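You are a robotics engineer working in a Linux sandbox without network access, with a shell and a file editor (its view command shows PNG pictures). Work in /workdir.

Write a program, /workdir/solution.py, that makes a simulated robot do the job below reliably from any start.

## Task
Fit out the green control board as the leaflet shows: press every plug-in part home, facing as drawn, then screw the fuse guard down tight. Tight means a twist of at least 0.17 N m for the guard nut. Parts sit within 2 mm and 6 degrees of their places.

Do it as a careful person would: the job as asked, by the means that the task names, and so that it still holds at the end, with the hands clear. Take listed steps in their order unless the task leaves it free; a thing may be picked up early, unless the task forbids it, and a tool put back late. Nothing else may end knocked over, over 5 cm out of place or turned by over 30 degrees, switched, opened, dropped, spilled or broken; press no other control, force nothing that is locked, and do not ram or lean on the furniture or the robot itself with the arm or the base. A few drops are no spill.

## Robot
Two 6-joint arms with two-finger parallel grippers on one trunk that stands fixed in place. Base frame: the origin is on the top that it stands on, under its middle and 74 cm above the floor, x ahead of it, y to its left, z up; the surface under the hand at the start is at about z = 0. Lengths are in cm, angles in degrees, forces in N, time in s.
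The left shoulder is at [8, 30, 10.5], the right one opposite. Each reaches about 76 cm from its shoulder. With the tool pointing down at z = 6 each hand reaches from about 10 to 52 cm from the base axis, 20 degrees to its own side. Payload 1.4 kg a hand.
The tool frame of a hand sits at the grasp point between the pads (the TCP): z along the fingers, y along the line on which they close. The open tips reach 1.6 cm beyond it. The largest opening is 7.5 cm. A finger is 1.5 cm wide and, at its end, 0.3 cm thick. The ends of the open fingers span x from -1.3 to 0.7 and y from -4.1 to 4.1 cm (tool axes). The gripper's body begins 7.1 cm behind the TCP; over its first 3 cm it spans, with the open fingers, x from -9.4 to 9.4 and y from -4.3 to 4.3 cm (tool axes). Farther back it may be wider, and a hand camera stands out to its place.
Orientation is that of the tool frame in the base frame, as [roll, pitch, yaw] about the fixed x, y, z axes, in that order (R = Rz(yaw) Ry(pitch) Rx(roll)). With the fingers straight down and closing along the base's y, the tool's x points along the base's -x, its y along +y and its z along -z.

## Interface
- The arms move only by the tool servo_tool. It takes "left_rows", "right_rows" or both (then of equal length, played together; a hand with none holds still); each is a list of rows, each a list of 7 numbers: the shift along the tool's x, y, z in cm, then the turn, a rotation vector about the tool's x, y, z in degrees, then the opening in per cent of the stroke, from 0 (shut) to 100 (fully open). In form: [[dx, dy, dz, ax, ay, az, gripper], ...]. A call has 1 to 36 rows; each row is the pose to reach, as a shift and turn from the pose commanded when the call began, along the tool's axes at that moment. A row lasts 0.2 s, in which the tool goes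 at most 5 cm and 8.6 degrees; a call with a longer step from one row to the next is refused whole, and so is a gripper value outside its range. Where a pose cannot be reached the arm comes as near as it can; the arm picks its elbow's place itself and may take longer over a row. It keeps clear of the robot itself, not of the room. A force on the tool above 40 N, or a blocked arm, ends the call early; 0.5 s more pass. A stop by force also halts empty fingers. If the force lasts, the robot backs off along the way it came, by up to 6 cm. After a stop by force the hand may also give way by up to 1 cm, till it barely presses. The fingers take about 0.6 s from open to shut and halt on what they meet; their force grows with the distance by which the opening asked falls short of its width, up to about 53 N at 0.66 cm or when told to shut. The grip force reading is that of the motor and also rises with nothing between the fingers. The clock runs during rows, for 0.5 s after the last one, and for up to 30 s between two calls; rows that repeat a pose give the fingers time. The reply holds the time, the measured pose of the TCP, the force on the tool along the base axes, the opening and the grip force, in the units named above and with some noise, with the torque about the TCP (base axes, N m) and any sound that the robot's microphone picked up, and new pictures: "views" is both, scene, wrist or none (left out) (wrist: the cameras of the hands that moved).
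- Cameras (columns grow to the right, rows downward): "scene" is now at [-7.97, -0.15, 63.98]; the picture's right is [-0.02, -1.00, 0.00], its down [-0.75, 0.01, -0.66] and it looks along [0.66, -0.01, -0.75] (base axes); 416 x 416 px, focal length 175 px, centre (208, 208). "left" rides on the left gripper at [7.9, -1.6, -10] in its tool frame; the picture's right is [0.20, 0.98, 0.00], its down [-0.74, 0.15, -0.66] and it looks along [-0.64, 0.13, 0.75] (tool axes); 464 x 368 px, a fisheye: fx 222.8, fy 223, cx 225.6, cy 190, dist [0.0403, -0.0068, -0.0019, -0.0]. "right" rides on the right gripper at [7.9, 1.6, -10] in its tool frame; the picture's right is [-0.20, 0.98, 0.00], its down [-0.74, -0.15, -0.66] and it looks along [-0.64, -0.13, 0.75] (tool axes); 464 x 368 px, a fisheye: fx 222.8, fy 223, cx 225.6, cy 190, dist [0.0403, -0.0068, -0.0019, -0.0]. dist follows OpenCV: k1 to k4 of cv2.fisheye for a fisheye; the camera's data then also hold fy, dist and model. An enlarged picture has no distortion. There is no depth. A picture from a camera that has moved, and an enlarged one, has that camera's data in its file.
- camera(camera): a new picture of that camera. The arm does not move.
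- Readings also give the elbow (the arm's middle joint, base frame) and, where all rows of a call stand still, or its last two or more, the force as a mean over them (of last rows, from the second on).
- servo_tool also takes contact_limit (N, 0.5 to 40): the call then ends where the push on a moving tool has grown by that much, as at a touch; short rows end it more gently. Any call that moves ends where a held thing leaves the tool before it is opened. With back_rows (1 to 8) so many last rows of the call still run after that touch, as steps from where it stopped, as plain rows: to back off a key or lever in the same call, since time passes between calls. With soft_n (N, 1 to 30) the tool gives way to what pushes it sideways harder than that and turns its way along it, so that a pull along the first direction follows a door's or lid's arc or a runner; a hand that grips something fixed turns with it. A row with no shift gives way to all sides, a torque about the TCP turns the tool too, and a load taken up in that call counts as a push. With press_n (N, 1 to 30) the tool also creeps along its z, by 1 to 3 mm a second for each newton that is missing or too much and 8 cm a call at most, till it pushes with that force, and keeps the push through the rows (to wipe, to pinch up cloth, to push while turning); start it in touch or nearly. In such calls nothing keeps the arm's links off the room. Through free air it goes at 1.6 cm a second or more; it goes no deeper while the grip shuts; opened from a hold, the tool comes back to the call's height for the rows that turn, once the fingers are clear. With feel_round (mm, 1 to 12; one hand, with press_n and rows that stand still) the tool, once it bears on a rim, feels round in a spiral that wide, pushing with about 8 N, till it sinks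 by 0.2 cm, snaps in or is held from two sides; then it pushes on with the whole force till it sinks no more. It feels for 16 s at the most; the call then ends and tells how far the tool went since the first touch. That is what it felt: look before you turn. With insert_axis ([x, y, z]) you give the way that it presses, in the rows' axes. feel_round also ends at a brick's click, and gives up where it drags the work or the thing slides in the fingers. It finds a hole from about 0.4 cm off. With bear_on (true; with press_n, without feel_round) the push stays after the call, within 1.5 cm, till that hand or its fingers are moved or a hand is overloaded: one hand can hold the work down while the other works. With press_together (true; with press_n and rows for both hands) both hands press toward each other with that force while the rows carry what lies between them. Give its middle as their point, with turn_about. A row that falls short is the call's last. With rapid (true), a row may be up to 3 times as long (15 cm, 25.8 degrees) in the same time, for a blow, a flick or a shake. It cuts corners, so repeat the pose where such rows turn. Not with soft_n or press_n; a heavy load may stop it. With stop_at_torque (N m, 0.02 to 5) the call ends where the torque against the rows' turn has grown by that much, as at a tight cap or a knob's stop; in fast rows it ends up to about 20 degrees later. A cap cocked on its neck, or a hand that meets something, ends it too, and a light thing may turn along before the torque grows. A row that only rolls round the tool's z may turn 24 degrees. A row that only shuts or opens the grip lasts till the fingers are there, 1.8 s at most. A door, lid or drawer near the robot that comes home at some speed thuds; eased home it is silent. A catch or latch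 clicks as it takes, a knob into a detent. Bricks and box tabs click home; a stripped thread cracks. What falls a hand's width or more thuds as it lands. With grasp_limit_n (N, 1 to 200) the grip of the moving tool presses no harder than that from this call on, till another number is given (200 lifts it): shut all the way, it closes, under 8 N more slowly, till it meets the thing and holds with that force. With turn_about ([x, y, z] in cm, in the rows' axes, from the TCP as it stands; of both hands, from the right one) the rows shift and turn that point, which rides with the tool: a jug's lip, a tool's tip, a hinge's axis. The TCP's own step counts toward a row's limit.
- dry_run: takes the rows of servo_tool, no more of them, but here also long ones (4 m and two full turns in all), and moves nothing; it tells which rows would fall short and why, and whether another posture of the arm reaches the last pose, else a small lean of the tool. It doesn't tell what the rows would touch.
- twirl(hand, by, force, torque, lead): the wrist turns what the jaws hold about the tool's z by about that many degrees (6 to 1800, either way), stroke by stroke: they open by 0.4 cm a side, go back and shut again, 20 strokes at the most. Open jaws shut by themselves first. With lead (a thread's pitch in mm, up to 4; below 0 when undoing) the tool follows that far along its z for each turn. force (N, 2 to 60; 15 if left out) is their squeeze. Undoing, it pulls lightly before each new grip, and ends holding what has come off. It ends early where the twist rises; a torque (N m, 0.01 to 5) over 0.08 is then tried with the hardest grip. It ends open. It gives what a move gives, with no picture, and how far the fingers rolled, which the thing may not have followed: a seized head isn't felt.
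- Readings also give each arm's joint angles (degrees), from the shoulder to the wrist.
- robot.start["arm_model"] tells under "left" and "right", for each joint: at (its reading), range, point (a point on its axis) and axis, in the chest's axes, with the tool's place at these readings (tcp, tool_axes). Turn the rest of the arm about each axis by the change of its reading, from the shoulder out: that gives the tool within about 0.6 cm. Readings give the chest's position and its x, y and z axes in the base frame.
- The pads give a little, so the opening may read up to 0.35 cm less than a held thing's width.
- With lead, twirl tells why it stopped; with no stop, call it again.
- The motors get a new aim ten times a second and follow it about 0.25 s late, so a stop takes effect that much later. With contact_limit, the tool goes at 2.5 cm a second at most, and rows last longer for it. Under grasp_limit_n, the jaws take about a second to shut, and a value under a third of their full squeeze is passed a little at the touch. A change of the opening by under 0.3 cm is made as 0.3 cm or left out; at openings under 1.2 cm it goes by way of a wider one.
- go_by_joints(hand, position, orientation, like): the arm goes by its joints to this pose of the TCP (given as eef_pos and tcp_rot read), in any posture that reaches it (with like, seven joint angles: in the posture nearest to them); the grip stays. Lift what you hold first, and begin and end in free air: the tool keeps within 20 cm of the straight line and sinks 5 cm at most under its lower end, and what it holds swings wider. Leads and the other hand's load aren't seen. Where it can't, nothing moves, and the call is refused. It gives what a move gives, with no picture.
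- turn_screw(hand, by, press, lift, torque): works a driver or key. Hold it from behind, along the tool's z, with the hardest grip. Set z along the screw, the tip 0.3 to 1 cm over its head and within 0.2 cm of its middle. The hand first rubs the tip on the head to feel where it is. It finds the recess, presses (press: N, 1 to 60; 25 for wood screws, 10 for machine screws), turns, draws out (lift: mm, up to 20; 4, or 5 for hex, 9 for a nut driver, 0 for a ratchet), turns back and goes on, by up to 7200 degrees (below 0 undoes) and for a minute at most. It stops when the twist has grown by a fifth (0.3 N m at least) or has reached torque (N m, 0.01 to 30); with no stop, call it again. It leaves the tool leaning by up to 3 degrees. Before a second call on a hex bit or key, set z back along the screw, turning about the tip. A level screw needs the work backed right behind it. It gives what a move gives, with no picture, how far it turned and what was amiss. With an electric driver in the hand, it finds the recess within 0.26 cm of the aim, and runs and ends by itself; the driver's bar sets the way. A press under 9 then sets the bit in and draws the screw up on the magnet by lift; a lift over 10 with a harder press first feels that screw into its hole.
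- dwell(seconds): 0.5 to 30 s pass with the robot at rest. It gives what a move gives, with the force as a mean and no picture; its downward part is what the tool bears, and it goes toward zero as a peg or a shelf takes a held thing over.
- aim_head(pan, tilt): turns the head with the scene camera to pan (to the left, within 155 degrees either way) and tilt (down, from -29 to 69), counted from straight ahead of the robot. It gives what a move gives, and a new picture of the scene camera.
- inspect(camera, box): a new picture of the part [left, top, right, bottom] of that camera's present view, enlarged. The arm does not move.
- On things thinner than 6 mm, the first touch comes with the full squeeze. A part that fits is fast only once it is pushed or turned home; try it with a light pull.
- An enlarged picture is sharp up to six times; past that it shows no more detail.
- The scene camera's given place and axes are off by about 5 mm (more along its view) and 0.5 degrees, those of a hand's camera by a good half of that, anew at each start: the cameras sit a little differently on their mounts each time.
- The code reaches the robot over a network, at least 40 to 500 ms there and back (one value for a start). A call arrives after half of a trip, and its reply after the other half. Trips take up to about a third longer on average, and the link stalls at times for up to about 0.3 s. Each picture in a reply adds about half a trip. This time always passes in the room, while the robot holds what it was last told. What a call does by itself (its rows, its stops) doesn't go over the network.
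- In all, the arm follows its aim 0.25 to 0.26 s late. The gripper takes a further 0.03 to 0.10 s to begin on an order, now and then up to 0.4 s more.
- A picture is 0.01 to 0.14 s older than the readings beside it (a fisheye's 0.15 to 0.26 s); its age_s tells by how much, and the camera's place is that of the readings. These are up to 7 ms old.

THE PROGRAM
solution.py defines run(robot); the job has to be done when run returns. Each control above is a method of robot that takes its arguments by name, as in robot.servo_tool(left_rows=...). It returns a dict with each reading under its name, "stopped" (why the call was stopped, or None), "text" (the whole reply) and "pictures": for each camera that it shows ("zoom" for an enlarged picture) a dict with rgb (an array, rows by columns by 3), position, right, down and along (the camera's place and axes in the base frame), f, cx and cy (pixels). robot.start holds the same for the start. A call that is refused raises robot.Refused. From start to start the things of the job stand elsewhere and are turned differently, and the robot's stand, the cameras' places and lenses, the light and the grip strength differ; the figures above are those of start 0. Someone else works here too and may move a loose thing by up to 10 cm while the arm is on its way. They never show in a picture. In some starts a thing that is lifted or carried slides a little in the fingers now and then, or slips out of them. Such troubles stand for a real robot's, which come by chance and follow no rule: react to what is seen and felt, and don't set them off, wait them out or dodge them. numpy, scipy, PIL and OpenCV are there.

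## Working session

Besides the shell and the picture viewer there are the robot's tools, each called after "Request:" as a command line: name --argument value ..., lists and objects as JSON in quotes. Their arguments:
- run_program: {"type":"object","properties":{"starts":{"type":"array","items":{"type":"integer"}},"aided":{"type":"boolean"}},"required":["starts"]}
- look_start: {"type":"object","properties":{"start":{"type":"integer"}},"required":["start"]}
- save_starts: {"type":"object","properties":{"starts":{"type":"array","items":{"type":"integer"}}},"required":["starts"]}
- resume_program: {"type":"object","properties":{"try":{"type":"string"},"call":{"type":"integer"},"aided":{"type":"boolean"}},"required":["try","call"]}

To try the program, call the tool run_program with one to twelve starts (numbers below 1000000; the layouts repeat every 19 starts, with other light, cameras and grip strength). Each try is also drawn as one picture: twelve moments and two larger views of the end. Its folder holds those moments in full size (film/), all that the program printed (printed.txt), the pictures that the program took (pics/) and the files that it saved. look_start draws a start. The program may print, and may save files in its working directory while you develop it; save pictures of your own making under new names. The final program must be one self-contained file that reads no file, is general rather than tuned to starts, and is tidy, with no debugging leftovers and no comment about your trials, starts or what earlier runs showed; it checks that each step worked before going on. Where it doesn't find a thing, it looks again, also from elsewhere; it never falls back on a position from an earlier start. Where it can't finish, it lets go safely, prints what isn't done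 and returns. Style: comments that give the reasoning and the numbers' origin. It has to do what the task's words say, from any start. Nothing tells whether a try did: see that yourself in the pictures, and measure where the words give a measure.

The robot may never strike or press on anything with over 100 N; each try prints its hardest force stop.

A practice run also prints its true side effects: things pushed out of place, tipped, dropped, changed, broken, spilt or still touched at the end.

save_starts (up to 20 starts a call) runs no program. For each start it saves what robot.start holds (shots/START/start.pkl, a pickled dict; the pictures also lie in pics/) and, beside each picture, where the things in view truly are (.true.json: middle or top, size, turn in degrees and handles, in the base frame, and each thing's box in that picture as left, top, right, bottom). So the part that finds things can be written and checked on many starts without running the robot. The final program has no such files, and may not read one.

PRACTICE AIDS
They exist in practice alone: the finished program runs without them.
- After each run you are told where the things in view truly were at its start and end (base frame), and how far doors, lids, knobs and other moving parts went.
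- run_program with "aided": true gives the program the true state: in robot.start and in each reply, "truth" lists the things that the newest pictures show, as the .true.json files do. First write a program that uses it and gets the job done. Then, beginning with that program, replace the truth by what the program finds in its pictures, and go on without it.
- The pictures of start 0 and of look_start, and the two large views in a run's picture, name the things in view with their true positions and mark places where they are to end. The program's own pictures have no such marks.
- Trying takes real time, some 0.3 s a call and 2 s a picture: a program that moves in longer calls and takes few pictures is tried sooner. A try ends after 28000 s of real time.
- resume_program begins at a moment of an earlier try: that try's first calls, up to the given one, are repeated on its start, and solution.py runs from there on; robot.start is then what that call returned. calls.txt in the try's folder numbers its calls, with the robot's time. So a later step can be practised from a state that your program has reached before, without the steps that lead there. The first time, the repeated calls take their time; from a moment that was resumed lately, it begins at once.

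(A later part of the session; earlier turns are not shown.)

```bash
cd /workdir && cat src/a_geometry.py src/b_colours.py src/c_models.py
```

```text
import warnings
from dataclasses import dataclass, replace
from functools import cached_property, lru_cache

import cv2
import numpy as np
from numpy.lib.stride_tricks import sliding_window_view
from scipy.linalg import block_diag
from scipy.spatial import ConvexHull
from scipy.spatial.transform import Rotation

cv2.setNumThreads(1)


# ----------------------------------------------------------------------------------------------
# Poses: 4 x 4 matrices, lengths in cm, angles in degrees
# ----------------------------------------------------------------------------------------------

X, Y, Z = np.eye(3)


def pose(rotation=None, place=(0, 0, 0)):
    """A pose, or many of them, from rotation matrices and places."""
    rotation = np.eye(3) if rotation is None else rotation
    out = np.zeros(np.broadcast_shapes(rotation.shape[:-2], np.shape(place)[:-1]) + (4, 4))
    out[..., :3, :3], out[..., :3, 3], out[..., 3, 3] = rotation, place, 1
    return out


def shift(x=0.0, y=0.0, z=0.0):
    return pose(None, (x, y, z))


def spin(vector):
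    """The rotation matrix of a rotation vector in degrees."""
    return cv2.Rodrigues(np.radians(np.asarray(vector, float)))[0]


def turn(vector):
    return pose(spin(vector))


def spin_of(matrix):
    """The rotation vector, in degrees, of a rotation matrix or a pose."""
    return Rotation.from_matrix(matrix[..., :3, :3]).as_rotvec(degrees=True)


def inverse(frame):
    return np.linalg.inv(frame)


def carry(frame, points):
    """Points from a frame into the outer one; with many frames, the points for each."""
    origin = frame[:3, 3] if frame.ndim == 2 else frame[..., None, :3, 3]
    return np.asarray(points, float) @ np.swapaxes(frame[..., :3, :3], -1, -2) + origin


def norm(vectors):
    return np.linalg.norm(vectors, axis=-1)


def unit(vectors):
    vectors = np.asarray(vectors, float)
    return vectors / (norm(vectors)[..., None] + 1e-12)


def angle(a, b):
    return float(np.degrees(np.arccos(np.clip(unit(a) @ unit(b), -1, 1))))


def gap(a, b):
    """Distance and angle between two poses."""
    return norm(a[..., :3, 3] - b[..., :3, 3]), norm(spin_of(inverse(a) @ b))


def swing(a, b):
    """The shortest rotation that takes direction a to direction b."""
    axis = np.cross(a, b)
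    if norm(axis) < 1e-9:
        axis = np.cross(a, X if abs(unit(a)[0]) < 0.9 else Y)
    return spin(unit(axis) * angle(a, b))


def between(a, b, shares):
    """Poses on the straight way from one to another."""
    turns = Rotation.from_rotvec(np.outer(shares, spin_of(inverse(a) @ b)), degrees=True).as_matrix()
    return pose(a[:3, :3] @ turns, a[:3, 3] + np.outer(shares, b[:3, 3] - a[:3, 3]))


def turned_about(frame, rotation, point):
    """The pose after a rotation, in the outer axes, about a point."""
    return pose(rotation, point - rotation @ point) @ frame


# ----------------------------------------------------------------------------------------------
# Shapes: every thing is a union of convex solids, which serves both for pictures and for contact
# ----------------------------------------------------------------------------------------------

class Solid:
    """The convex hull of some corners, made of one stuff; its edges may be rounded."""

    def __init__(self, corners, stuff, radius=0.0):
        self.corners, self.stuff, self.radius = np.array(corners, float), stuff, radius
        equations = ConvexHull(self.corners).equations
        self.planes = equations[np.unique(equations.round(5) + 0.0, axis=0, return_index=True)[1]]
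        on = np.abs(self.corners @ self.planes[:, :3].T + self.planes[:, 3]) < 1e-4
        faces = np.argwhere(np.triu(on.T.astype(int) @ on, 1) == 2)
        self.edges = np.array([[*np.flatnonzero(on[:, a] & on[:, b]), a, b] for a, b in faces])


def box(stuff, size, z, at=(0, 0), radius=0.0):
    """A box of this size in x and y, between two heights."""
    return Solid([(at[0] + i * size[0] / 2, at[1] + j * size[1] / 2, k)
                  for i in (-1, 1) for j in (-1, 1) for k in z], stuff, radius)


def rod(stuff, diameter, z, at=(0, 0), sides=16):
    """An upright cylinder, as a prism of the same mean width."""
    r = diameter * np.pi / (2 * sides * np.sin(np.pi / sides))
    return Solid([(at[0] + r * np.cos(a), at[1] + r * np.sin(a), k)
                  for a in np.arange(sides) * 2 * np.pi / sides for k in z], stuff)


class Shape:
    def __init__(self, solids, alike=()):
        """alike: the turns about its middle that leave it as it is."""
        self.solids = solids
        faces = np.cumsum([0] + [len(s.planes) for s in solids])
        corners = np.cumsum([0] + [len(s.corners) for s in solids])
        self.first = faces[:-1]
        self.planes = np.vstack([s.planes for s in solids])
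        self.corners = np.vstack([s.corners for s in solids])
        self.stuff = np.repeat([STUFF_INDEX[s.stuff] for s in solids], np.diff(faces))
        self.radius = np.repeat([s.radius for s in solids], np.diff(faces))
        self.edges = np.vstack([s.edges + [c, c, f, f] for s, c, f in zip(solids, corners, faces)])
        self.low, self.high = self.corners.min(0), self.corners.max(0)
        self.middle = (self.low + self.high) / 2
        self.reach = norm(self.corners - self.middle).max()
        self.alike = np.array([turned_about(np.eye(4), r, self.middle) for r in (np.eye(3), *alike)])

    def cast(self, origin, rays):
        """Distance along each ray to the first face that it meets, and that face (-1: none)."""
        distance, face = np.full(len(rays), np.inf), np.full(len(rays), -1)
        rays = rays.astype(np.float32)
        to_middle = self.middle - origin
        near = np.flatnonzero(to_middle @ to_middle - (rays @ to_middle) ** 2 < self.reach ** 2)
        if not len(near):
            return distance, face
        slope = self.planes[:, :3].astype(np.float32) @ rays[near].T
        slope[np.abs(slope) < 1e-7] = 1e-7
        cross = (-(self.planes[:, :3] @ origin + self.planes[:, 3])).astype(np.float32)[:, None] / slope
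        enter, leave = np.where(slope < 0, cross, -np.inf), np.where(slope > 0, cross, np.inf)
        for first, solid in zip(self.first, self.solids):
            rows = slice(first, first + len(solid.planes))
            t = enter[rows].max(0)
            hit = np.flatnonzero((t > 0) & (t <= leave[rows].min(0)) & (t < distance[near]))
            if len(hit):
                distance[near[hit]] = t[hit]
                face[near[hit]] = first + enter[rows][:, hit].argmax(0)
        return distance, face

    def differ(self, a, b):
        """The angle between two poses, as far as it shows."""
        traces = (a[:3, :3] * (b @ self.alike)[:, :3, :3]).sum((1, 2))
        return np.degrees(np.arccos(np.clip((traces.max() - 1) / 2, -1, 1)))

    def clearance(self, points):
        """How far each point lies outside (below 0: inside). Near corners it errs on the safe side."""
        heights = self.planes[:, :3].astype(np.float32) @ points.T.astype(np.float32)
        heights += self.planes[:, 3:].astype(np.float32)
        return np.min([heights[f:f + len(s.planes)].max(0) for f, s in zip(self.first, self.solids)], 0)

    def skin(self, spacing):
        """Points along the edges and over the faces, about this far apart."""
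        points = []
        for solid in self.solids:
            for a, b in solid.corners[solid.edges[:, :2]]:
                points.append(np.linspace(a, b, int(norm(b - a) / spacing) + 2))
            for plane in solid.planes:
                rim = solid.corners[np.abs(solid.corners @ plane[:3] + plane[3]) < 1e-4]
                axes = swing(Z, plane[:3])[:, :2]
                flat = (rim - rim[0]) @ axes
                grid = np.meshgrid(*[np.arange(a + spacing, b, spacing) for a, b in zip(flat.min(0), flat.max(0))])
                grid = rim[0] + np.stack(grid, -1).reshape(-1, 2) @ axes.T
                points.append(grid[(grid @ solid.planes[:, :3].T + solid.planes[:, 3]).max(1) < 1e-4])
        points = np.vstack(points)
        points = points[self.clearance(points) > -0.02]
        return points[np.unique(np.round(points / (0.6 * spacing)), axis=0, return_index=True)[1]]


# ----------------------------------------------------------------------------------------------
# Colours
# ----------------------------------------------------------------------------------------------

# The ranges hold the pixels of each stuff in sun and shade, as measured in pictures of the parts.
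STUFFS = {
    # hue, its spread, saturation from, to, brightness from, to
    "mat": (0, None, 0.0, 0.16, 0.48, 1.40),
    "even mat": (0, None, 0.0, 0.16, 0.48, 1.00),  # where the fall of the light has been taken out
    "bench": (41, 4, 0.30, 0.60, 0.90, 2.00),
    "black": (0, None, 0.0, 0.30, 0.05, 0.48),
    "finger": (0, None, 0.0, 0.32, 0.10, 0.70),
    "white": (0, None, 0.0, 0.26, 0.62, 2.10),
    "steel": (0, None, 0.0, 0.26, 0.35, 2.20),
    "hole": (0, None, 0.0, 0.85, 0.05, 1.30),
    "print": (0, None, 0.0, 0.60, 0.05, 2.00),
    "pcb": (142, 6, 0.32, 0.87, 0.24, 1.15),
    "green": (130, 5, 0.57, 0.80, 0.35, 1.55),
    "yellow": (50.5, 4.5, 0.72, 0.96, 0.50, 2.00),
    "orange": (27, 6, 0.78, 0.97, 0.50, 2.10),
    "blue": (214.5, 6, 0.66, 0.90, 0.33, 1.80),
    "red": (3, 3.5, 0.62, 0.92, 0.42, 1.90),
    "purple": (275, 9, 0.45, 0.82, 0.12, 1.25),
    "brass": (38, 5, 0.55, 0.92, 0.12, 1.60),
    "pins": (38, 6, 0.50, 0.92, 0.15, 1.60),
    "wood": (30, 4, 0.35, 0.58, 0.35, 1.50),
    "amber": (29, 4, 0.58, 0.78, 0.70, 1.70),
    "cream": (38, 8, 0.15, 0.42, 0.60, 1.80),
    "pink": (355, 12, 0.12, 0.40, 0.60, 1.90),
}
STUFF_INDEX = {name: i for i, name in enumerate(STUFFS)}
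STUFF_TABLE = np.array([[1e4 if v is None else v for v in row] for row in STUFFS.values()], np.float32)
# A row of pins or a line of print lets what is behind it show, and has no sharp outline.
PATCHY = np.isin(list(STUFFS), ["pins", "print"])


def tint(rgb):
    """Hue, saturation and brightness of colours that are scaled so that the mat is (1, 1, 1)."""
    high, low = rgb.max(-1), rgb.min(-1)
    hue = cv2.cvtColor(rgb.reshape(-1, 1, 3), cv2.COLOR_RGB2HSV)[..., 0].reshape(high.shape)
    return hue, (high - low) / (high + 0.06), high + 0.02


def likeness(tints, stuff):
    """How well the colours go with one stuff, or an array of stuffs: 0 at best, else below."""
    hue, saturation, brightness = tints
    mean, spread, pale, rich, dark, bright = np.moveaxis(STUFF_TABLE[stuff], -1, 0)
    grain = 0.025 / brightness
    off = (hue - mean + 180) % 360 - 180
    miss = off ** 2 / (spread ** 2 + (50 * grain / (saturation + 0.02)) ** 2)
    miss += (saturation - np.clip(saturation, pale, rich)) ** 2 / (0.035 ** 2 + grain ** 2)
    miss += (np.log(brightness / np.clip(brightness, dark, bright)) / 0.13) ** 2
    return -0.5 * miss


def evidence(rgb, stuffs, mat, behind):
    """From -1 to 1, for each stuff and colour: is it that, rather than the mat or the stuff behind?"""
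    tints = tint(rgb)
    ground = np.exp(np.maximum(likeness(tints, mat), likeness(tints, np.where(behind < 0, mat, behind))))
    out = np.exp([likeness(tints, stuff) for stuff in stuffs]) * (2 - ground) - 1
    return np.array([np.where(PATCHY[stuff], np.maximum(o, -0.1), o) for stuff, o in zip(stuffs, out)])


# ----------------------------------------------------------------------------------------------
# The things of the job, as measured in close pictures. Each part's frame has the board's axes when
# it faces as the leaflet draws it (x to the right, y away, z up) and its origin on its underside.
# ----------------------------------------------------------------------------------------------

PINS = (-0.82, 0)
TURNS = [spin(a * Z) for a in range(15, 360, 15)]


def fuse(colour):
    blades = [box("steel", (0.08, 0.8), PINS, (0, y)) for y in (-0.82, 0.82)]
    return Shape([box(colour, (0.9, 2.9), (0, 2.11), radius=0.12), *blades], [spin(180 * Z)])


def plug():
    def ring(a):
        return [(r * np.cos(a), y, 1.79 + r * np.sin(a))
                for r, y in [0.73, 0] + 0.23 * np.array([(np.cos(b), np.sin(b)) for b in np.arange(6) * np.pi / 3])]
    loop = [Solid(ring(a) + ring(a + np.pi / 4), "red") for a in np.arange(4) * np.pi / 4]
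    return Shape([box("red", (2.6, 1.4), (0, 1.77), radius=0.14), *loop,
                  box("steel", (0.08, 0.64), PINS, (-0.6, 0)), box("steel", (0.64, 0.08), PINS, (0.6, 0))])


def guard():
    arc = [0.5 * np.array([np.cos(a), np.sin(a)]) + (9.5, 1.6) for a in np.arange(4) * np.pi / 6]
    plate = Solid([(i * x, j * y, z) for x, y in arc for i in (-1, 1) for j in (-1, 1) for z in (0, 0.4)], "amber")
    return Shape([plate, *[rod("hole", 0.76, (-0.01, 0.41), (x, 0), 12) for x, _ in STUDS]], [spin(180 * Z)])


STUDS = [(-8.72, 5.0), (8.72, 5.0)]
PCB_TOP, SOCKET_TOP, STUD_TOP = 1.44, 2.4, 6.0
PARTS = {
    **{f"{colour} fuse": fuse(colour) for colour in ("yellow", "green", "orange", "blue")},
    "driver": Shape([box("black", (1.82, 2.11), (0, 0.38)), box("purple", (2.0, 2.6), (0.38, 0.55)),
                     box("purple", (1.6, 1.7), (0.55, 1.83), (0, 0.25)),
                     box("white", (1.47, 0.48), (0.55, 0.71), (0, -0.98), 0.05),
                     *[box("pins", (0.08, 1.9), PINS, (x, 0)) for x in (-0.76, 0.76)]]),
    "relay": Shape([box("black", (2.8, 2.8), (0, 2.5), radius=0.12), box("white", (2.46, 0.5), (2.5, 2.51), (0, -1)),
                    box("print", (2.0, 1.4), (2.5, 2.51), (0, 0.25)), box("brass", (0.64, 0.08), PINS, (0, 0.82)),
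                    *[box("brass", (0.08, 0.64), PINS, at) for at in ((0, -0.85), (-0.85, 0), (0.85, 0))]]),
    "arming plug": plug(),
    "radio": Shape([box("white", (3.4, 2.2), (0, 1.5), radius=0.14), rod("black", 0.43, (1.5, 2.94), (1.24, 0.68), 12),
                    box("pins", (2.0, 0.08), PINS, (0, 0.5)), box("pins", (0.55, 0.08), PINS, (-0.8, -0.6))]),
    "processor": Shape([box("black", (4.35, 1.85), (0, 0.69)), box("blue", (5.57, 2.2), (0.69, 0.86)),
                        box("steel", (2.0, 1.6), (0.86, 1.19), (1.2, 0), 0.04),
                        box("black", (0.8, 0.8), (0.86, 0.96), (-0.7, 0)),
                        box("steel", (1.25, 1.08), (0.86, 1.42), (-2.26, 0), 0.1),
                        *[box("pins", (4.0, 0.08), PINS, (0, y)) for y in (-0.76, 0.76)]]),
    "standoff": Shape([rod("white", 1.3, (0, 3.4)), rod("hole", 0.64, (-0.01, 3.41), sides=12)],
                      TURNS + [r @ spin(180 * X) for r in (np.eye(3), *TURNS)]),
    "guard": guard(),
    "nut": Shape([rod("brass", 2.3, (0.5, 1.5), sides=20), rod("brass", 1.3, (0, 0.5)),
                  rod("hole", 0.66, (-0.01, 1.51), sides=12)], TURNS),
}

# The sockets in the order of the leaflet's steps: part, place on the board, size.
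SOCKETS = [("yellow fuse", (-5.4, 5), (1.4, 3.3)), ("green fuse", (-1.8, 5), (1.4, 3.3)),
           ("orange fuse", (1.8, 5), (1.4, 3.3)), ("blue fuse", (5.4, 5), (1.4, 3.3)),
           *[("driver", (x, -0.2), (2.2, 2.6)) for x in (-8.8, -4.6, -0.4)],
           *[("relay", (x, -0.2), (3.0, 3.0)) for x in (4.0, 8.8)],
           ("arming plug", (7.6, -5.4), (2.8, 1.6)), ("radio", (0.8, -5.4), (3.4, 2.2)),
           ("processor", (-6.6, -5.4), (4.8, 2.2))]
# Then the standoffs stand on the board, the guard on them and the nuts on the guard.
STEPS = ([(name, shift(*at, SOCKET_TOP)) for name, at, _ in SOCKETS]
         + [("standoff", shift(*at, PCB_TOP)) for at in STUDS] + [("guard", shift(0, STUDS[0][1], PCB_TOP + 3.4))]
         + [("nut", shift(*at, PCB_TOP + 3.8)) for at in STUDS])

FIXTURES = {
    "board": Shape([box("steel", (26, 17.2), (0, 0.6), radius=0.1), box("pcb", (22, 16.4), (PCB_TOP - 0.16, PCB_TOP)),
                    *[box("black", size, (PCB_TOP, SOCKET_TOP), at) for _, at, size in SOCKETS],
                    *[box(name.split()[0], (2.62, 2.82), (PCB_TOP, PCB_TOP + 0.01), at) for name, at, _ in SOCKETS[:4]],
                    # A stud's shank mirrors the board; only its thread shows an outline.
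                    *[rod("print", 0.6, (PCB_TOP, 5), at, 8) for at in STUDS],
                    *[rod("steel", 0.6, (5, STUD_TOP), at, 12) for at in STUDS],
                    *[rod("print", 0.54, (PCB_TOP, 2.14), at, 6)
                      for at in ((-2.2, -4), (-2.2, -6.6), (4.4, -4.6), (4.4, -6.2))]]),
    "rack": Shape([box("wood", (19.6, 22.4), (0, 1.1)),
                   *[box("pink", np.add(size, 0.45), (1.1, 2.1), at) for (_, _, size), at in zip(SOCKETS, [
                       (-6.7, 8.55), (-2.23, 8.55), (2.23, 8.55), (6.7, 8.55), (-6.08, 2.85), (0, 2.85), (6.08, 2.85),
                       (-6.28, -2.85), (0, -2.85), (6.28, -2.85), (4.55, -8.55), (-4.55, -8.55)])]]),
    "tray": Shape([box("wood", (21, 15), (0, 1.1)), *[box("cream", (1, 6), (1.1, 2.1), (x, 3.7)) for x in (-5.6, 5.6)],
                   *[rod("cream", 0.55, (1.1, 2.3), (x, -3.9), 8) for x in (-7.3, -2.3)]]),
}

# A finger's sections, from pictures by the other hand: z, its back edge in x, and its inner and
# outer face beyond half the opening. Its front edge is straight.
FIN = np.array([(1.58, -0.53, 0.03, 0.30), (0.9, -1.17, 0.03, 0.44), (-0.2, -2.16, 0.05, 0.60),
                (-2.2, -3.97, 0.18, 1.15), (-3.7, -5.37, 0.27, 1.83), (-5.2, -9.3, 0.34, 2.38), (-6.4, -9.6, 0.4, 2.46)])
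FIN_FRONT, TIP, STROKE = 0.53, 1.58, 7.5


@lru_cache(None)
def fingers(opening):
    solids = []
    for side in (-1, 1):
        rings = [[(x, side * (opening / 2 + y), z) for x in (FIN_FRONT, back) for y in faces] for z, back, *faces in FIN]
        solids += [Solid(a + b, "finger") for a, b in zip(rings, rings[1:])]
    return Shape(solids)
```

```bash
cd /workdir && cat src/d_vision.py
```

```text
# ----------------------------------------------------------------------------------------------
# Fitting shapes to pictures
# ----------------------------------------------------------------------------------------------

class View:
    """An enlarged (pinhole) picture, the pose of its camera and the colour of the mat in it."""

    def __init__(self, picture, camera, grey, mat="mat"):
        self.picture, self.camera, self.f, self.mat = picture, camera, picture["f"], STUFF_INDEX[mat]
        self.centre = np.array([picture["cx"], picture["cy"]]) - 0.5
        self.rgb = cv2.GaussianBlur(picture["rgb"].astype(np.float32), (0, 0), 0.7) / np.float32(grey)
        self.size = np.array(self.rgb.shape[1::-1])
        # The root evens out the contrast of edges between dark and between bright things.
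        self.tone = np.sqrt(self.rgb + 0.03)

    @property
    def eye(self):
        return self.camera[:3, 3]

    def project(self, points):
        local = (points - self.eye) @ self.camera[:3, :3]
        return self.f * local[..., :2] / np.maximum(local[..., 2:], 0.5) + self.centre

    def rays(self, pixels):
        flat = (np.asarray(pixels, float) - self.centre) / self.f
        return unit(np.concatenate([flat, np.ones_like(flat[..., :1])], -1)) @ self.camera[:3, :3].T

    def inside(self, pixels, margin=0):
        return ((pixels >= margin) & (pixels <= self.size - 1 - margin)).all(-1)

    def scale(self, point):
        """Pixels per cm at a point."""
        return self.f / max((point - self.eye) @ self.camera[:3, 2], 1.0)

    def on_level(self, pixels, height=0.0):
        """Where the rays of these pixels meet a level plane."""
        rays = self.rays(pixels)
        return self.eye + rays * (height - self.eye[2]) / np.minimum(rays[..., 2:], -0.01)

    def cast(self, pixels, things):
        """For each pixel: distance, thing, face and stuff of what it shows (-1 for none)."""
        rays = self.rays(pixels)
        distance = np.full(len(rays), np.inf)
        which, face, stuff = np.full((3, len(rays)), -1)
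        for i, (shape, frame) in enumerate(things):
            d, f = shape.cast(carry(inverse(frame), self.eye), rays @ frame[:3, :3])
            nearer = d < distance
            distance[nearer], which[nearer], face[nearer] = d[nearer], i, f[nearer]
            stuff[nearer] = shape.stuff[f[nearer]]
        return distance, which, face, stuff


def sample(image, pixels):
    """The image at these points, between its pixels."""
    pixels = pixels.astype(np.float32)
    flat = pixels.reshape(len(pixels), -1, 2)
    out = cv2.remap(image, flat[..., 0], flat[..., 1], cv2.INTER_LINEAR, borderMode=cv2.BORDER_REPLICATE)
    return out.reshape(pixels.shape[:-1] + image.shape[2:])


class Outline:
    """Points on those edges of a shape that a view shows, with the stuff to either side."""

    def __init__(self, view, shape, frame, others=(), spacing=7.0):
        self.view = view
        eye = carry(inverse(frame), view.eye)
        front = shape.planes[:, :3] @ eye + shape.planes[:, 3] > 0
        edges = shape.edges[front[shape.edges[:, 2:]].any(1)]
        normals = shape.planes[edges[:, 2:], :3]
        rim = ~front[edges[:, 2:]].all(1)
        # The facets of a cylinder meet at a small angle and show only as its outline.
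        keep = rim | ((normals[:, 0] * normals[:, 1]).sum(1) < 0.8)
        edges, normals, rim = edges[keep], normals[keep], rim[keep]
        ends = view.project(carry(frame, shape.corners[edges[:, :2]]))
        count = np.minimum(norm(ends[:, 1] - ends[:, 0]) / spacing + 0.6, 150).astype(int)
        which = np.repeat(np.arange(len(edges)), count)
        along = (np.arange(len(which)) - np.repeat(np.cumsum(count) - count, count) + 0.5) / count[which]
        edges, normals, rim = edges[which], normals[which], rim[which]
        start, run = shape.corners[edges[:, 0]], shape.corners[edges[:, 1]] - shape.corners[edges[:, 0]]
        points, radius = start + along[:, None] * run, shape.radius[edges[:, 2]]
        pixels = view.project(carry(frame, points))
        keep = view.inside(pixels, 4) & (np.minimum(along, 1 - along) * norm(run) >= radius)
        keep &= (carry(frame, points) - view.eye) @ view.camera[:3, 2] > 2
        edges, normals, rim, points, radius, pixels, run, along = (
            a[keep] for a in (edges, normals, rim, points, radius, pixels, run, along))
        tangent = unit(view.project(carry(frame, points + 0.01 * unit(run))) - pixels)
        across = tangent[:, ::-1] * [1, -1]
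        # What lies a little to each side tells whether the edge shows, and between which stuffs.
        sides = np.concatenate([pixels - 1.3 * across, pixels + 1.3 * across])
        distance, thing, face, stuff = (a.reshape(2, -1) for a in view.cast(sides, [(shape, frame), *others]))
        face = np.where(thing == 0, face, -1)
        own = (face == edges[:, 2]) | (face == edges[:, 3])
        own |= (thing == 0) & (np.abs(distance - norm(points - eye)) < 0.12)
        hidden = (distance < norm(points - eye) - 0.4) & ~own
        alike = (thing == 0).all(0) & (stuff[0] == stuff[1])
        flush = alike & ((shape.planes[face[0], :3] * shape.planes[face[1], :3]).sum(1) > 0.8)
        keep = own.any(0) & ~hidden.any(0) & ~flush & ~PATCHY[shape.stuff[edges[:, 2]]]
        # A rounded edge shows inside the sharp one: where the ray grazes it, or halfway round.
        outward = normals.sum(1)
        graze = unit(np.cross(run, points - eye))
        graze *= np.sign((graze * outward).sum(1))[:, None]
        self.inset = (radius[:, None] * (np.where(rim[:, None], graze, unit(outward)) - outward))[keep]
        self.points, self.across = points[keep] + self.inset, across[keep]
        self.stuff = np.where(PATCHY[stuff], -1, stuff)[:, keep]
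        self.edges, self.along, self.run = edges[keep], along[keep], unit(run[keep])
        self.weight = np.where(stuff[0] == stuff[1], np.where(radius > 0, 0.25, 0.4), 1.0)[keep]
        self.weight[(PATCHY[stuff] & (stuff >= 0)).any(0)[keep]] *= 0.3

    def seek(self, frame, reach, vote=False):
        """Search across each edge, this many pixels to either side, for the likeliest step in colour.

        With vote, the steps first agree on one shift of the whole outline, which keeps an edge from
        settling on a gleam or shadow that happens to be near.
        """
        view = self.view
        pixels = view.project(carry(frame, self.points))
        steps = np.arange(-int(reach) - 4, int(reach) + 5)
        line = pixels[:, None] + steps[:, None] * self.across[:, None]
        aside = 1.5 * self.across[:, None, ::-1] * [1, -1]
        tone = (sample(view.tone, line - aside) + sample(view.tone, line) + sample(view.tone, line + aside)) / 3
        step = norm(tone[:, 2:] - tone[:, :-2])
        left, step, right = step[:, 2:-4], step[:, 3:-3], step[:, 4:-2]
        tints = tint(np.maximum(tone ** 2 - 0.03, 0))
        fit = 0
        for side, (near, far) in enumerate([(slice(1, -7), slice(7, -1)), (slice(7, -1), slice(1, -7))]):
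            known = self.stuff[side] >= 0
            like = np.maximum(likeness(tints, self.stuff[side][:, None]), -3)
            # Where nothing is known behind an outline, the stuff should at least end there.
            ends = (self.stuff[1 - side] < 0)[:, None] * -0.4 * (like[:, far] + 3)
            fit = fit + known[:, None] * (like[:, near] + ends)
        steps = steps[4:-4]
        peak = (step >= left) & (step >= right) & (step >= 0.014) & view.inside(line[:, 4:-4], 2)
        trust = peak * np.minimum(step / 0.05, 1) * np.exp(0.6 * fit)
        away = steps / reach
        if vote:
            votes = cv2.dilate(np.float32(trust * np.sqrt(np.minimum(step, 0.25))), np.ones((1, 2 * int(reach / 8) + 1)))
            shifts = grid(17, int(reach) / 8).reshape(-1, 2)
            shifts = shifts[norm(shifts) <= int(reach)]
            columns = np.rint(self.across @ shifts.T).astype(int) + int(reach)
            tally = self.weight @ np.take_along_axis(cv2.blur(votes, (2 * int(reach / 12) + 1, 1)), columns, 1)
            agreed = shifts[(tally * (1 - 0.15 * (norm(shifts) / reach) ** 2)).argmax()]
            away = 2 * (steps - (self.across @ agreed)[:, None]) / reach
        score = np.where(peak, np.log(np.minimum(step, 0.25) + 0.01) + fit - 1.5 * away ** 2, -np.inf)
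        best = np.arange(len(score)), score.argmax(1)
        bend = left[best] - 2 * step[best] + right[best]
        offset = steps[best[1]] + np.clip(0.5 * (left[best] - right[best]) / np.minimum(bend, -1e-6), -0.5, 0.5)
        self.found = pixels + offset[:, None] * self.across
        self.trust = trust[best]

    def misses(self, frame):
        return ((self.found - self.view.project(carry(frame, self.points))) * self.across).sum(1)

    def borne(self, frame):
        """From 0 to 1: how well the picture bears each point out."""
        return np.minimum(2 * self.trust, 1) * np.exp(-(self.misses(frame) / 2.0) ** 2)

    def slopes(self, frame, pivot):
        """How each point moves across its edge for a shift (cm) and a turn (degrees) about the pivot."""
        view, points = self.view, carry(frame, self.points)
        local = (points - view.eye) @ view.camera[:3, :3]
        deep = -(self.across * local[:, :2]).sum(1) / local[:, 2]
        pull = np.column_stack([self.across, deep]) * (view.f / local[:, 2:]) @ view.camera[:3, :3].T
        return np.hstack([pull, np.radians(np.cross(points - pivot, pull))])


class Fit:
    """The pose of a shape that best explains the edges in some views.

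    The search starts reach (cm) wide and narrows to about a pixel. The guess also acts as a prior,
    with these spreads (cm, degrees) along the given axes. With slack (cm), each view may see the
    shape that much shifted, as the arm's place is known no better. support is the share of the
    shape's edges that the views bear out.
    """

    def __init__(self, views, shape, guess, others=(), reach=0.3, spread=(1, 1, 1, 15, 15, 15), axes=None,
                 pivot=None, slack=1e-4, spacing=7.0):
        frame, nudges = guess, np.zeros((len(views), 3))
        pivot = shape.middle if pivot is None else carry(inverse(guess), pivot)
        whiten = np.kron(np.eye(2), (np.eye(3) if axes is None else axes).T) / np.array(spread, float)[:, None]
        normal = prior = block_diag(whiten.T @ whiten, np.eye(nudges.size) / slack ** 2)
        widest = [max(reach * view.scale(carry(guess, pivot)), 3) for view in views]
        stages = 2 + int(np.log(max(widest) / 2.5) / np.log(1.8) + 0.3)
        for stage, reaches in enumerate(np.geomspace(widest, np.full(len(views), 2.5), stages)):
            outlines = [Outline(v, shape, shift(*n) @ frame, others, spacing) for v, n in zip(views, nudges)]
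            seen = [(i, outline) for i, outline in enumerate(outlines) if len(outline.points)]
            for i, outline in seen:
                outline.seek(shift(*nudges[i]) @ frame, reaches[i], stage == 0 and reaches[i] > 5)
            for narrowing in (0.6, 0.4, 0.28):
                point = carry(frame, pivot)
                drift = np.r_[point - carry(guess, pivot), spin_of(frame[:3, :3] @ guess[:3, :3].T), nudges.ravel()]
                normal, pull = prior.copy(), -prior @ drift
                for i, outline in seen:
                    miss, width = outline.misses(shift(*nudges[i]) @ frame), narrowing * reaches[i]
                    slopes = outline.slopes(frame, point)
                    slopes = np.hstack([slopes, np.kron(np.eye(len(views))[i], slopes[:, :3])])
                    # Neighbours on an edge err alike, so each counts as if it were good to 1.5 pixels only.
                    w = outline.weight * outline.trust / (1 + (miss / width) ** 2) ** 2 / max(1.5, 0.4 * width) ** 2
                    normal += slopes.T * w @ slopes
                    pull += slopes.T @ (w * miss)
                step = np.linalg.solve(normal, pull)
                frame = shift(*step[:3]) @ turned_about(frame, spin(step[3:6]), point)
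                nudges += step[6:].reshape(-1, 3)
        self.views, self.shape, self.others = views, shape, others
        self.frame, self.frames = frame, [shift(*nudge) @ frame for nudge in nudges]
        self.pivot, self.covariance = carry(frame, pivot), np.linalg.inv(normal)[:6, :6]
        self.count = sum(outline.weight @ outline.borne(self.frames[i]) for i, outline in seen)
        self.support = self.count / (sum(outline.weight.sum() for _, outline in seen) + 3)

    @cached_property
    def merit(self):
        """What speaks for the pose, in square cm a view: colours and edges that show, less those that don't."""
        total = 0.0
        for view, frame in zip(self.views, self.frames):
            middle = carry(frame, self.shape.middle)
            axes = swing(view.camera[:3, 2], middle - view.eye) @ view.camera[:3, :2]
            pixels = view.project(middle + grid(int(self.shape.reach / 0.04), 0.08).reshape(-1, 2) @ axes.T)
            distance, _, _, stuff = view.cast(pixels, [(self.shape, frame)])
            pixels, distance, stuff = (a[(stuff >= 0) & view.inside(pixels, 2)] for a in (pixels, distance, stuff))
            beyond, _, _, behind = view.cast(pixels, self.others)
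            shown = distance < beyond + 0.3
            if shown.any():
                colours = sample(view.rgb, pixels[shown])
                total += 0.08 ** 2 * evidence(colours, [stuff[shown]], view.mat, behind[shown]).sum()
            outline = Outline(view, self.shape, frame, self.others, 0.08 * view.scale(middle))
            if len(outline.points):
                outline.seek(frame, 3)
                total += 0.08 * 0.3 * outline.weight @ (outline.borne(frame) - 0.3)
        return total / len(self.views)


def grid(count, step):
    """A square of points about 0, as rows by columns by (x, y)."""
    line = (np.arange(count) - (count - 1) / 2) * step
    return np.stack(np.meshgrid(line, line), -1)


def edge_field(image, contrast):
    """Each edge as (cos, sin) of twice its direction, so that crossing edges cancel."""
    gx, gy = (cv2.Sobel(image, cv2.CV_32F, *d, scale=1 / 8) for d in ((1, 0), (0, 1)))
    strength = (gx * gx + gy * gy).sum(-1, keepdims=True)
    return np.stack([(gx * gx - gy * gy).sum(-1), 2 * (gx * gy).sum(-1)], -1) / (strength + contrast ** 2)


class Gallery:
    """Coarse pictures of a shape from all round, to find its pose where nothing is known of it."""

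    CELL, FINE, SIDES, ROLLS = 0.2, 3, 200, 24

    def __init__(self, shape):
        self.shape, self.stuffs = shape, np.unique(shape.stuff)
        self.cells = int(2 * shape.reach / self.CELL) + 1
        k = np.arange(self.SIDES) + 0.5
        height, around = 1 - 2 * k / self.SIDES, k * np.pi * (3 - np.sqrt(5))
        flat = np.sqrt(1 - height ** 2)
        self.cameras = [swing(Z, d) for d in np.c_[flat * np.cos(around), flat * np.sin(around), height]]
        size = self.cells * self.FINE
        rays = unit(np.dstack([grid(size, self.CELL / self.FINE), np.full((size, size), 18.0)]).reshape(-1, 3))
        pictures = []
        for camera in self.cameras:
            face = shape.cast(shape.middle - 18.0 * camera[:, 2], rays @ camera.T)[1].reshape(size, size)
            cover = ((shape.stuff[face][..., None] == self.stuffs) & (face >= 0)[..., None]).astype(np.float32)
            sharp = cover[..., ~PATCHY[self.stuffs]]
            shading = (0.15 * shape.planes[face, :3] * sharp.sum(-1, keepdims=True)).astype(np.float32)
            edges = edge_field(cv2.GaussianBlur(np.dstack([sharp, shading]), (0, 0), 0.8), 0.12)
            pictures.append(self.shrunk(np.dstack([cover, edges])).ravel())
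        self.pictures = np.array(pictures)

    def shrunk(self, image):
        size = len(image) // self.FINE
        return image.reshape(size, self.FINE, size, self.FINE, -1).mean((1, 3))

    def guesses(self, view, place, span, others, count):
        """The best few distinct poses, with the shape's middle within span of a place."""
        camera = swing(view.camera[:3, 2], place - view.eye) @ view.camera[:3, :3]
        stride, steps = 1, int(span / self.CELL)
        if steps > 5:
            stride, steps = 2, steps // 2
        size = (self.cells + 2 * steps * stride) * self.FINE
        pitch, wide = self.CELL / self.FINE, int(size * 1.42) // 2 * 2
        pixels = view.project(place + grid(wide, pitch) @ camera[:, :2].T)
        blur = max(0.4 * pitch * view.scale(place), 0.1)
        rgb = sample(cv2.GaussianBlur(view.rgb, (0, 0), blur), pixels)
        distance, _, _, behind = (np.kron(a.reshape(wide // 2, -1), np.ones((2, 2), int))
                                  for a in view.cast(pixels[::2, ::2].reshape(-1, 2), others))
        hidden = distance < norm(place - view.eye) - 1.2
        clear = view.inside(pixels, 2) & (cv2.dilate(hidden.astype(np.uint8), np.ones((5, 5))) == 0)
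        # An edge counts three times as much as a cell of the right colour.
        edges = 3 * edge_field(np.sqrt(rgb + 0.03), 0.025)
        field = np.dstack([*evidence(rgb, self.stuffs, view.mat, behind), edges]) * clear[..., None]
        field = [np.ascontiguousarray(f, np.float32) for f in np.moveaxis(field, -1, 0)]
        found = []
        for roll in np.arange(self.ROLLS) * 360 / self.ROLLS:
            points = grid(size, 1) @ spin(roll * Z)[:2, :2].T + (wide - 1) / 2
            turned = self.shrunk(np.dstack([sample(f, points) for f in field]))
            turned[..., -2:] = turned[..., -2:] @ spin(2 * roll * Z)[:2, :2]
            windows = sliding_window_view(turned, (self.cells, self.cells), (0, 1))[::stride, ::stride]
            scores = self.pictures @ np.moveaxis(windows, 2, -1).reshape(-1, self.pictures.shape[1]).T
            offsets = grid(2 * steps + 1, stride * self.CELL).reshape(-1, 2)[scores.argmax(1)]
            found += [(score, side, roll, offset) for side, (score, offset) in enumerate(zip(scores.max(1), offsets))]
        frames = []
        for _, side, roll, offset in sorted(found, key=lambda f: -f[0])[:40 * count]:
            rolled = camera @ spin(roll * Z)
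            frame = pose(rolled @ self.cameras[side].T, place + rolled[:, :2] @ offset) @ shift(*-self.shape.middle)
            if all(self.shape.differ(frame, other) > 24 for other in frames):
                frames.append(frame)
                if len(frames) == count:
                    break
        return frames


@lru_cache(None)
def gallery(shape):
    return Gallery(shape)


def recognise(views, shape, place, span, others, seeds=(), count=8, slack=1e-4, depth=1.5):
    """The best fit of a shape whose middle lies within span of a place, however it is turned."""
    guesses = [*seeds, *[frame for view in views for frame in gallery(shape).guesses(view, place, span, others, count)]]
    fits = [Fit(views, shape, guess, others, 0.3 if len(views) == 1 else 0.5, (1.5, 1.5, depth, 20, 20, 20),
                swing(Z, place - views[0].eye), slack=slack, spacing=max(0.15 * views[0].scale(place), 2.5))
            for guess in guesses]
    return max(fits, key=lambda fit: fit.merit)


def find_flat(view, shape, stuffs, others, around=(35, 0), span=(40, 80), yaws=range(0, 360, 5)):
    """The pose of a big thing that lies flat, by laying its top view over that of the table."""
    cell, cells = 0.4, int(2 * shape.reach / 0.4) + 8
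    height = shape.solids[0].corners[:, 2].max()
    spots = grid(cells, cell).reshape(-1, 2)
    face = shape.cast(200 * Z, unit(np.c_[spots, np.full(len(spots), height - 200)]))[1].reshape(cells, cells)
    # Round the thing its main stuff has to end, or any large patch of that colour would do.
    rim = (cv2.dilate((face >= 0).astype(np.uint8), np.ones((9, 9))) > 0) & (face < 0)
    tops = [((shape.stuff[face] == STUFF_INDEX[group[0]]) & (face >= 0)).astype(np.float32) for group in stuffs]
    tops[0] -= rim
    axes = [np.arange(a - s - cells * cell / 2, a + s + cells * cell / 2, cell) for a, s in zip(around, span)]
    points = np.stack(np.meshgrid(*axes, [height]), -1)[:, :, 0]
    pixels = view.project(points)
    shown = view.inside(pixels) & (view.cast(pixels.reshape(-1, 2), others)[1] < 0).reshape(pixels.shape[:2])
    tints = tint(sample(view.rgb, pixels))
    maps = [np.float32(shown * (np.exp(np.max([likeness(tints, STUFF_INDEX[s]) for s in group], 0)) - 0.4))
            for group in stuffs]
    best = -np.inf, None
    for yaw in yaws:
        spots = grid(cells, 1) @ spin(yaw * Z)[:2, :2] + (cells - 1) / 2
        scores = sum(cv2.matchTemplate(seen, sample(top, spots), cv2.TM_CCORR) for seen, top in zip(maps, tops))
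        if scores.max() > best[0]:
            row, column = np.unravel_index(scores.argmax(), scores.shape)
            best = scores.max(), pose(spin(yaw * Z), (*points[row, column, :2] + (cells - 1) * cell / 2, 0))
    return best[1]
```

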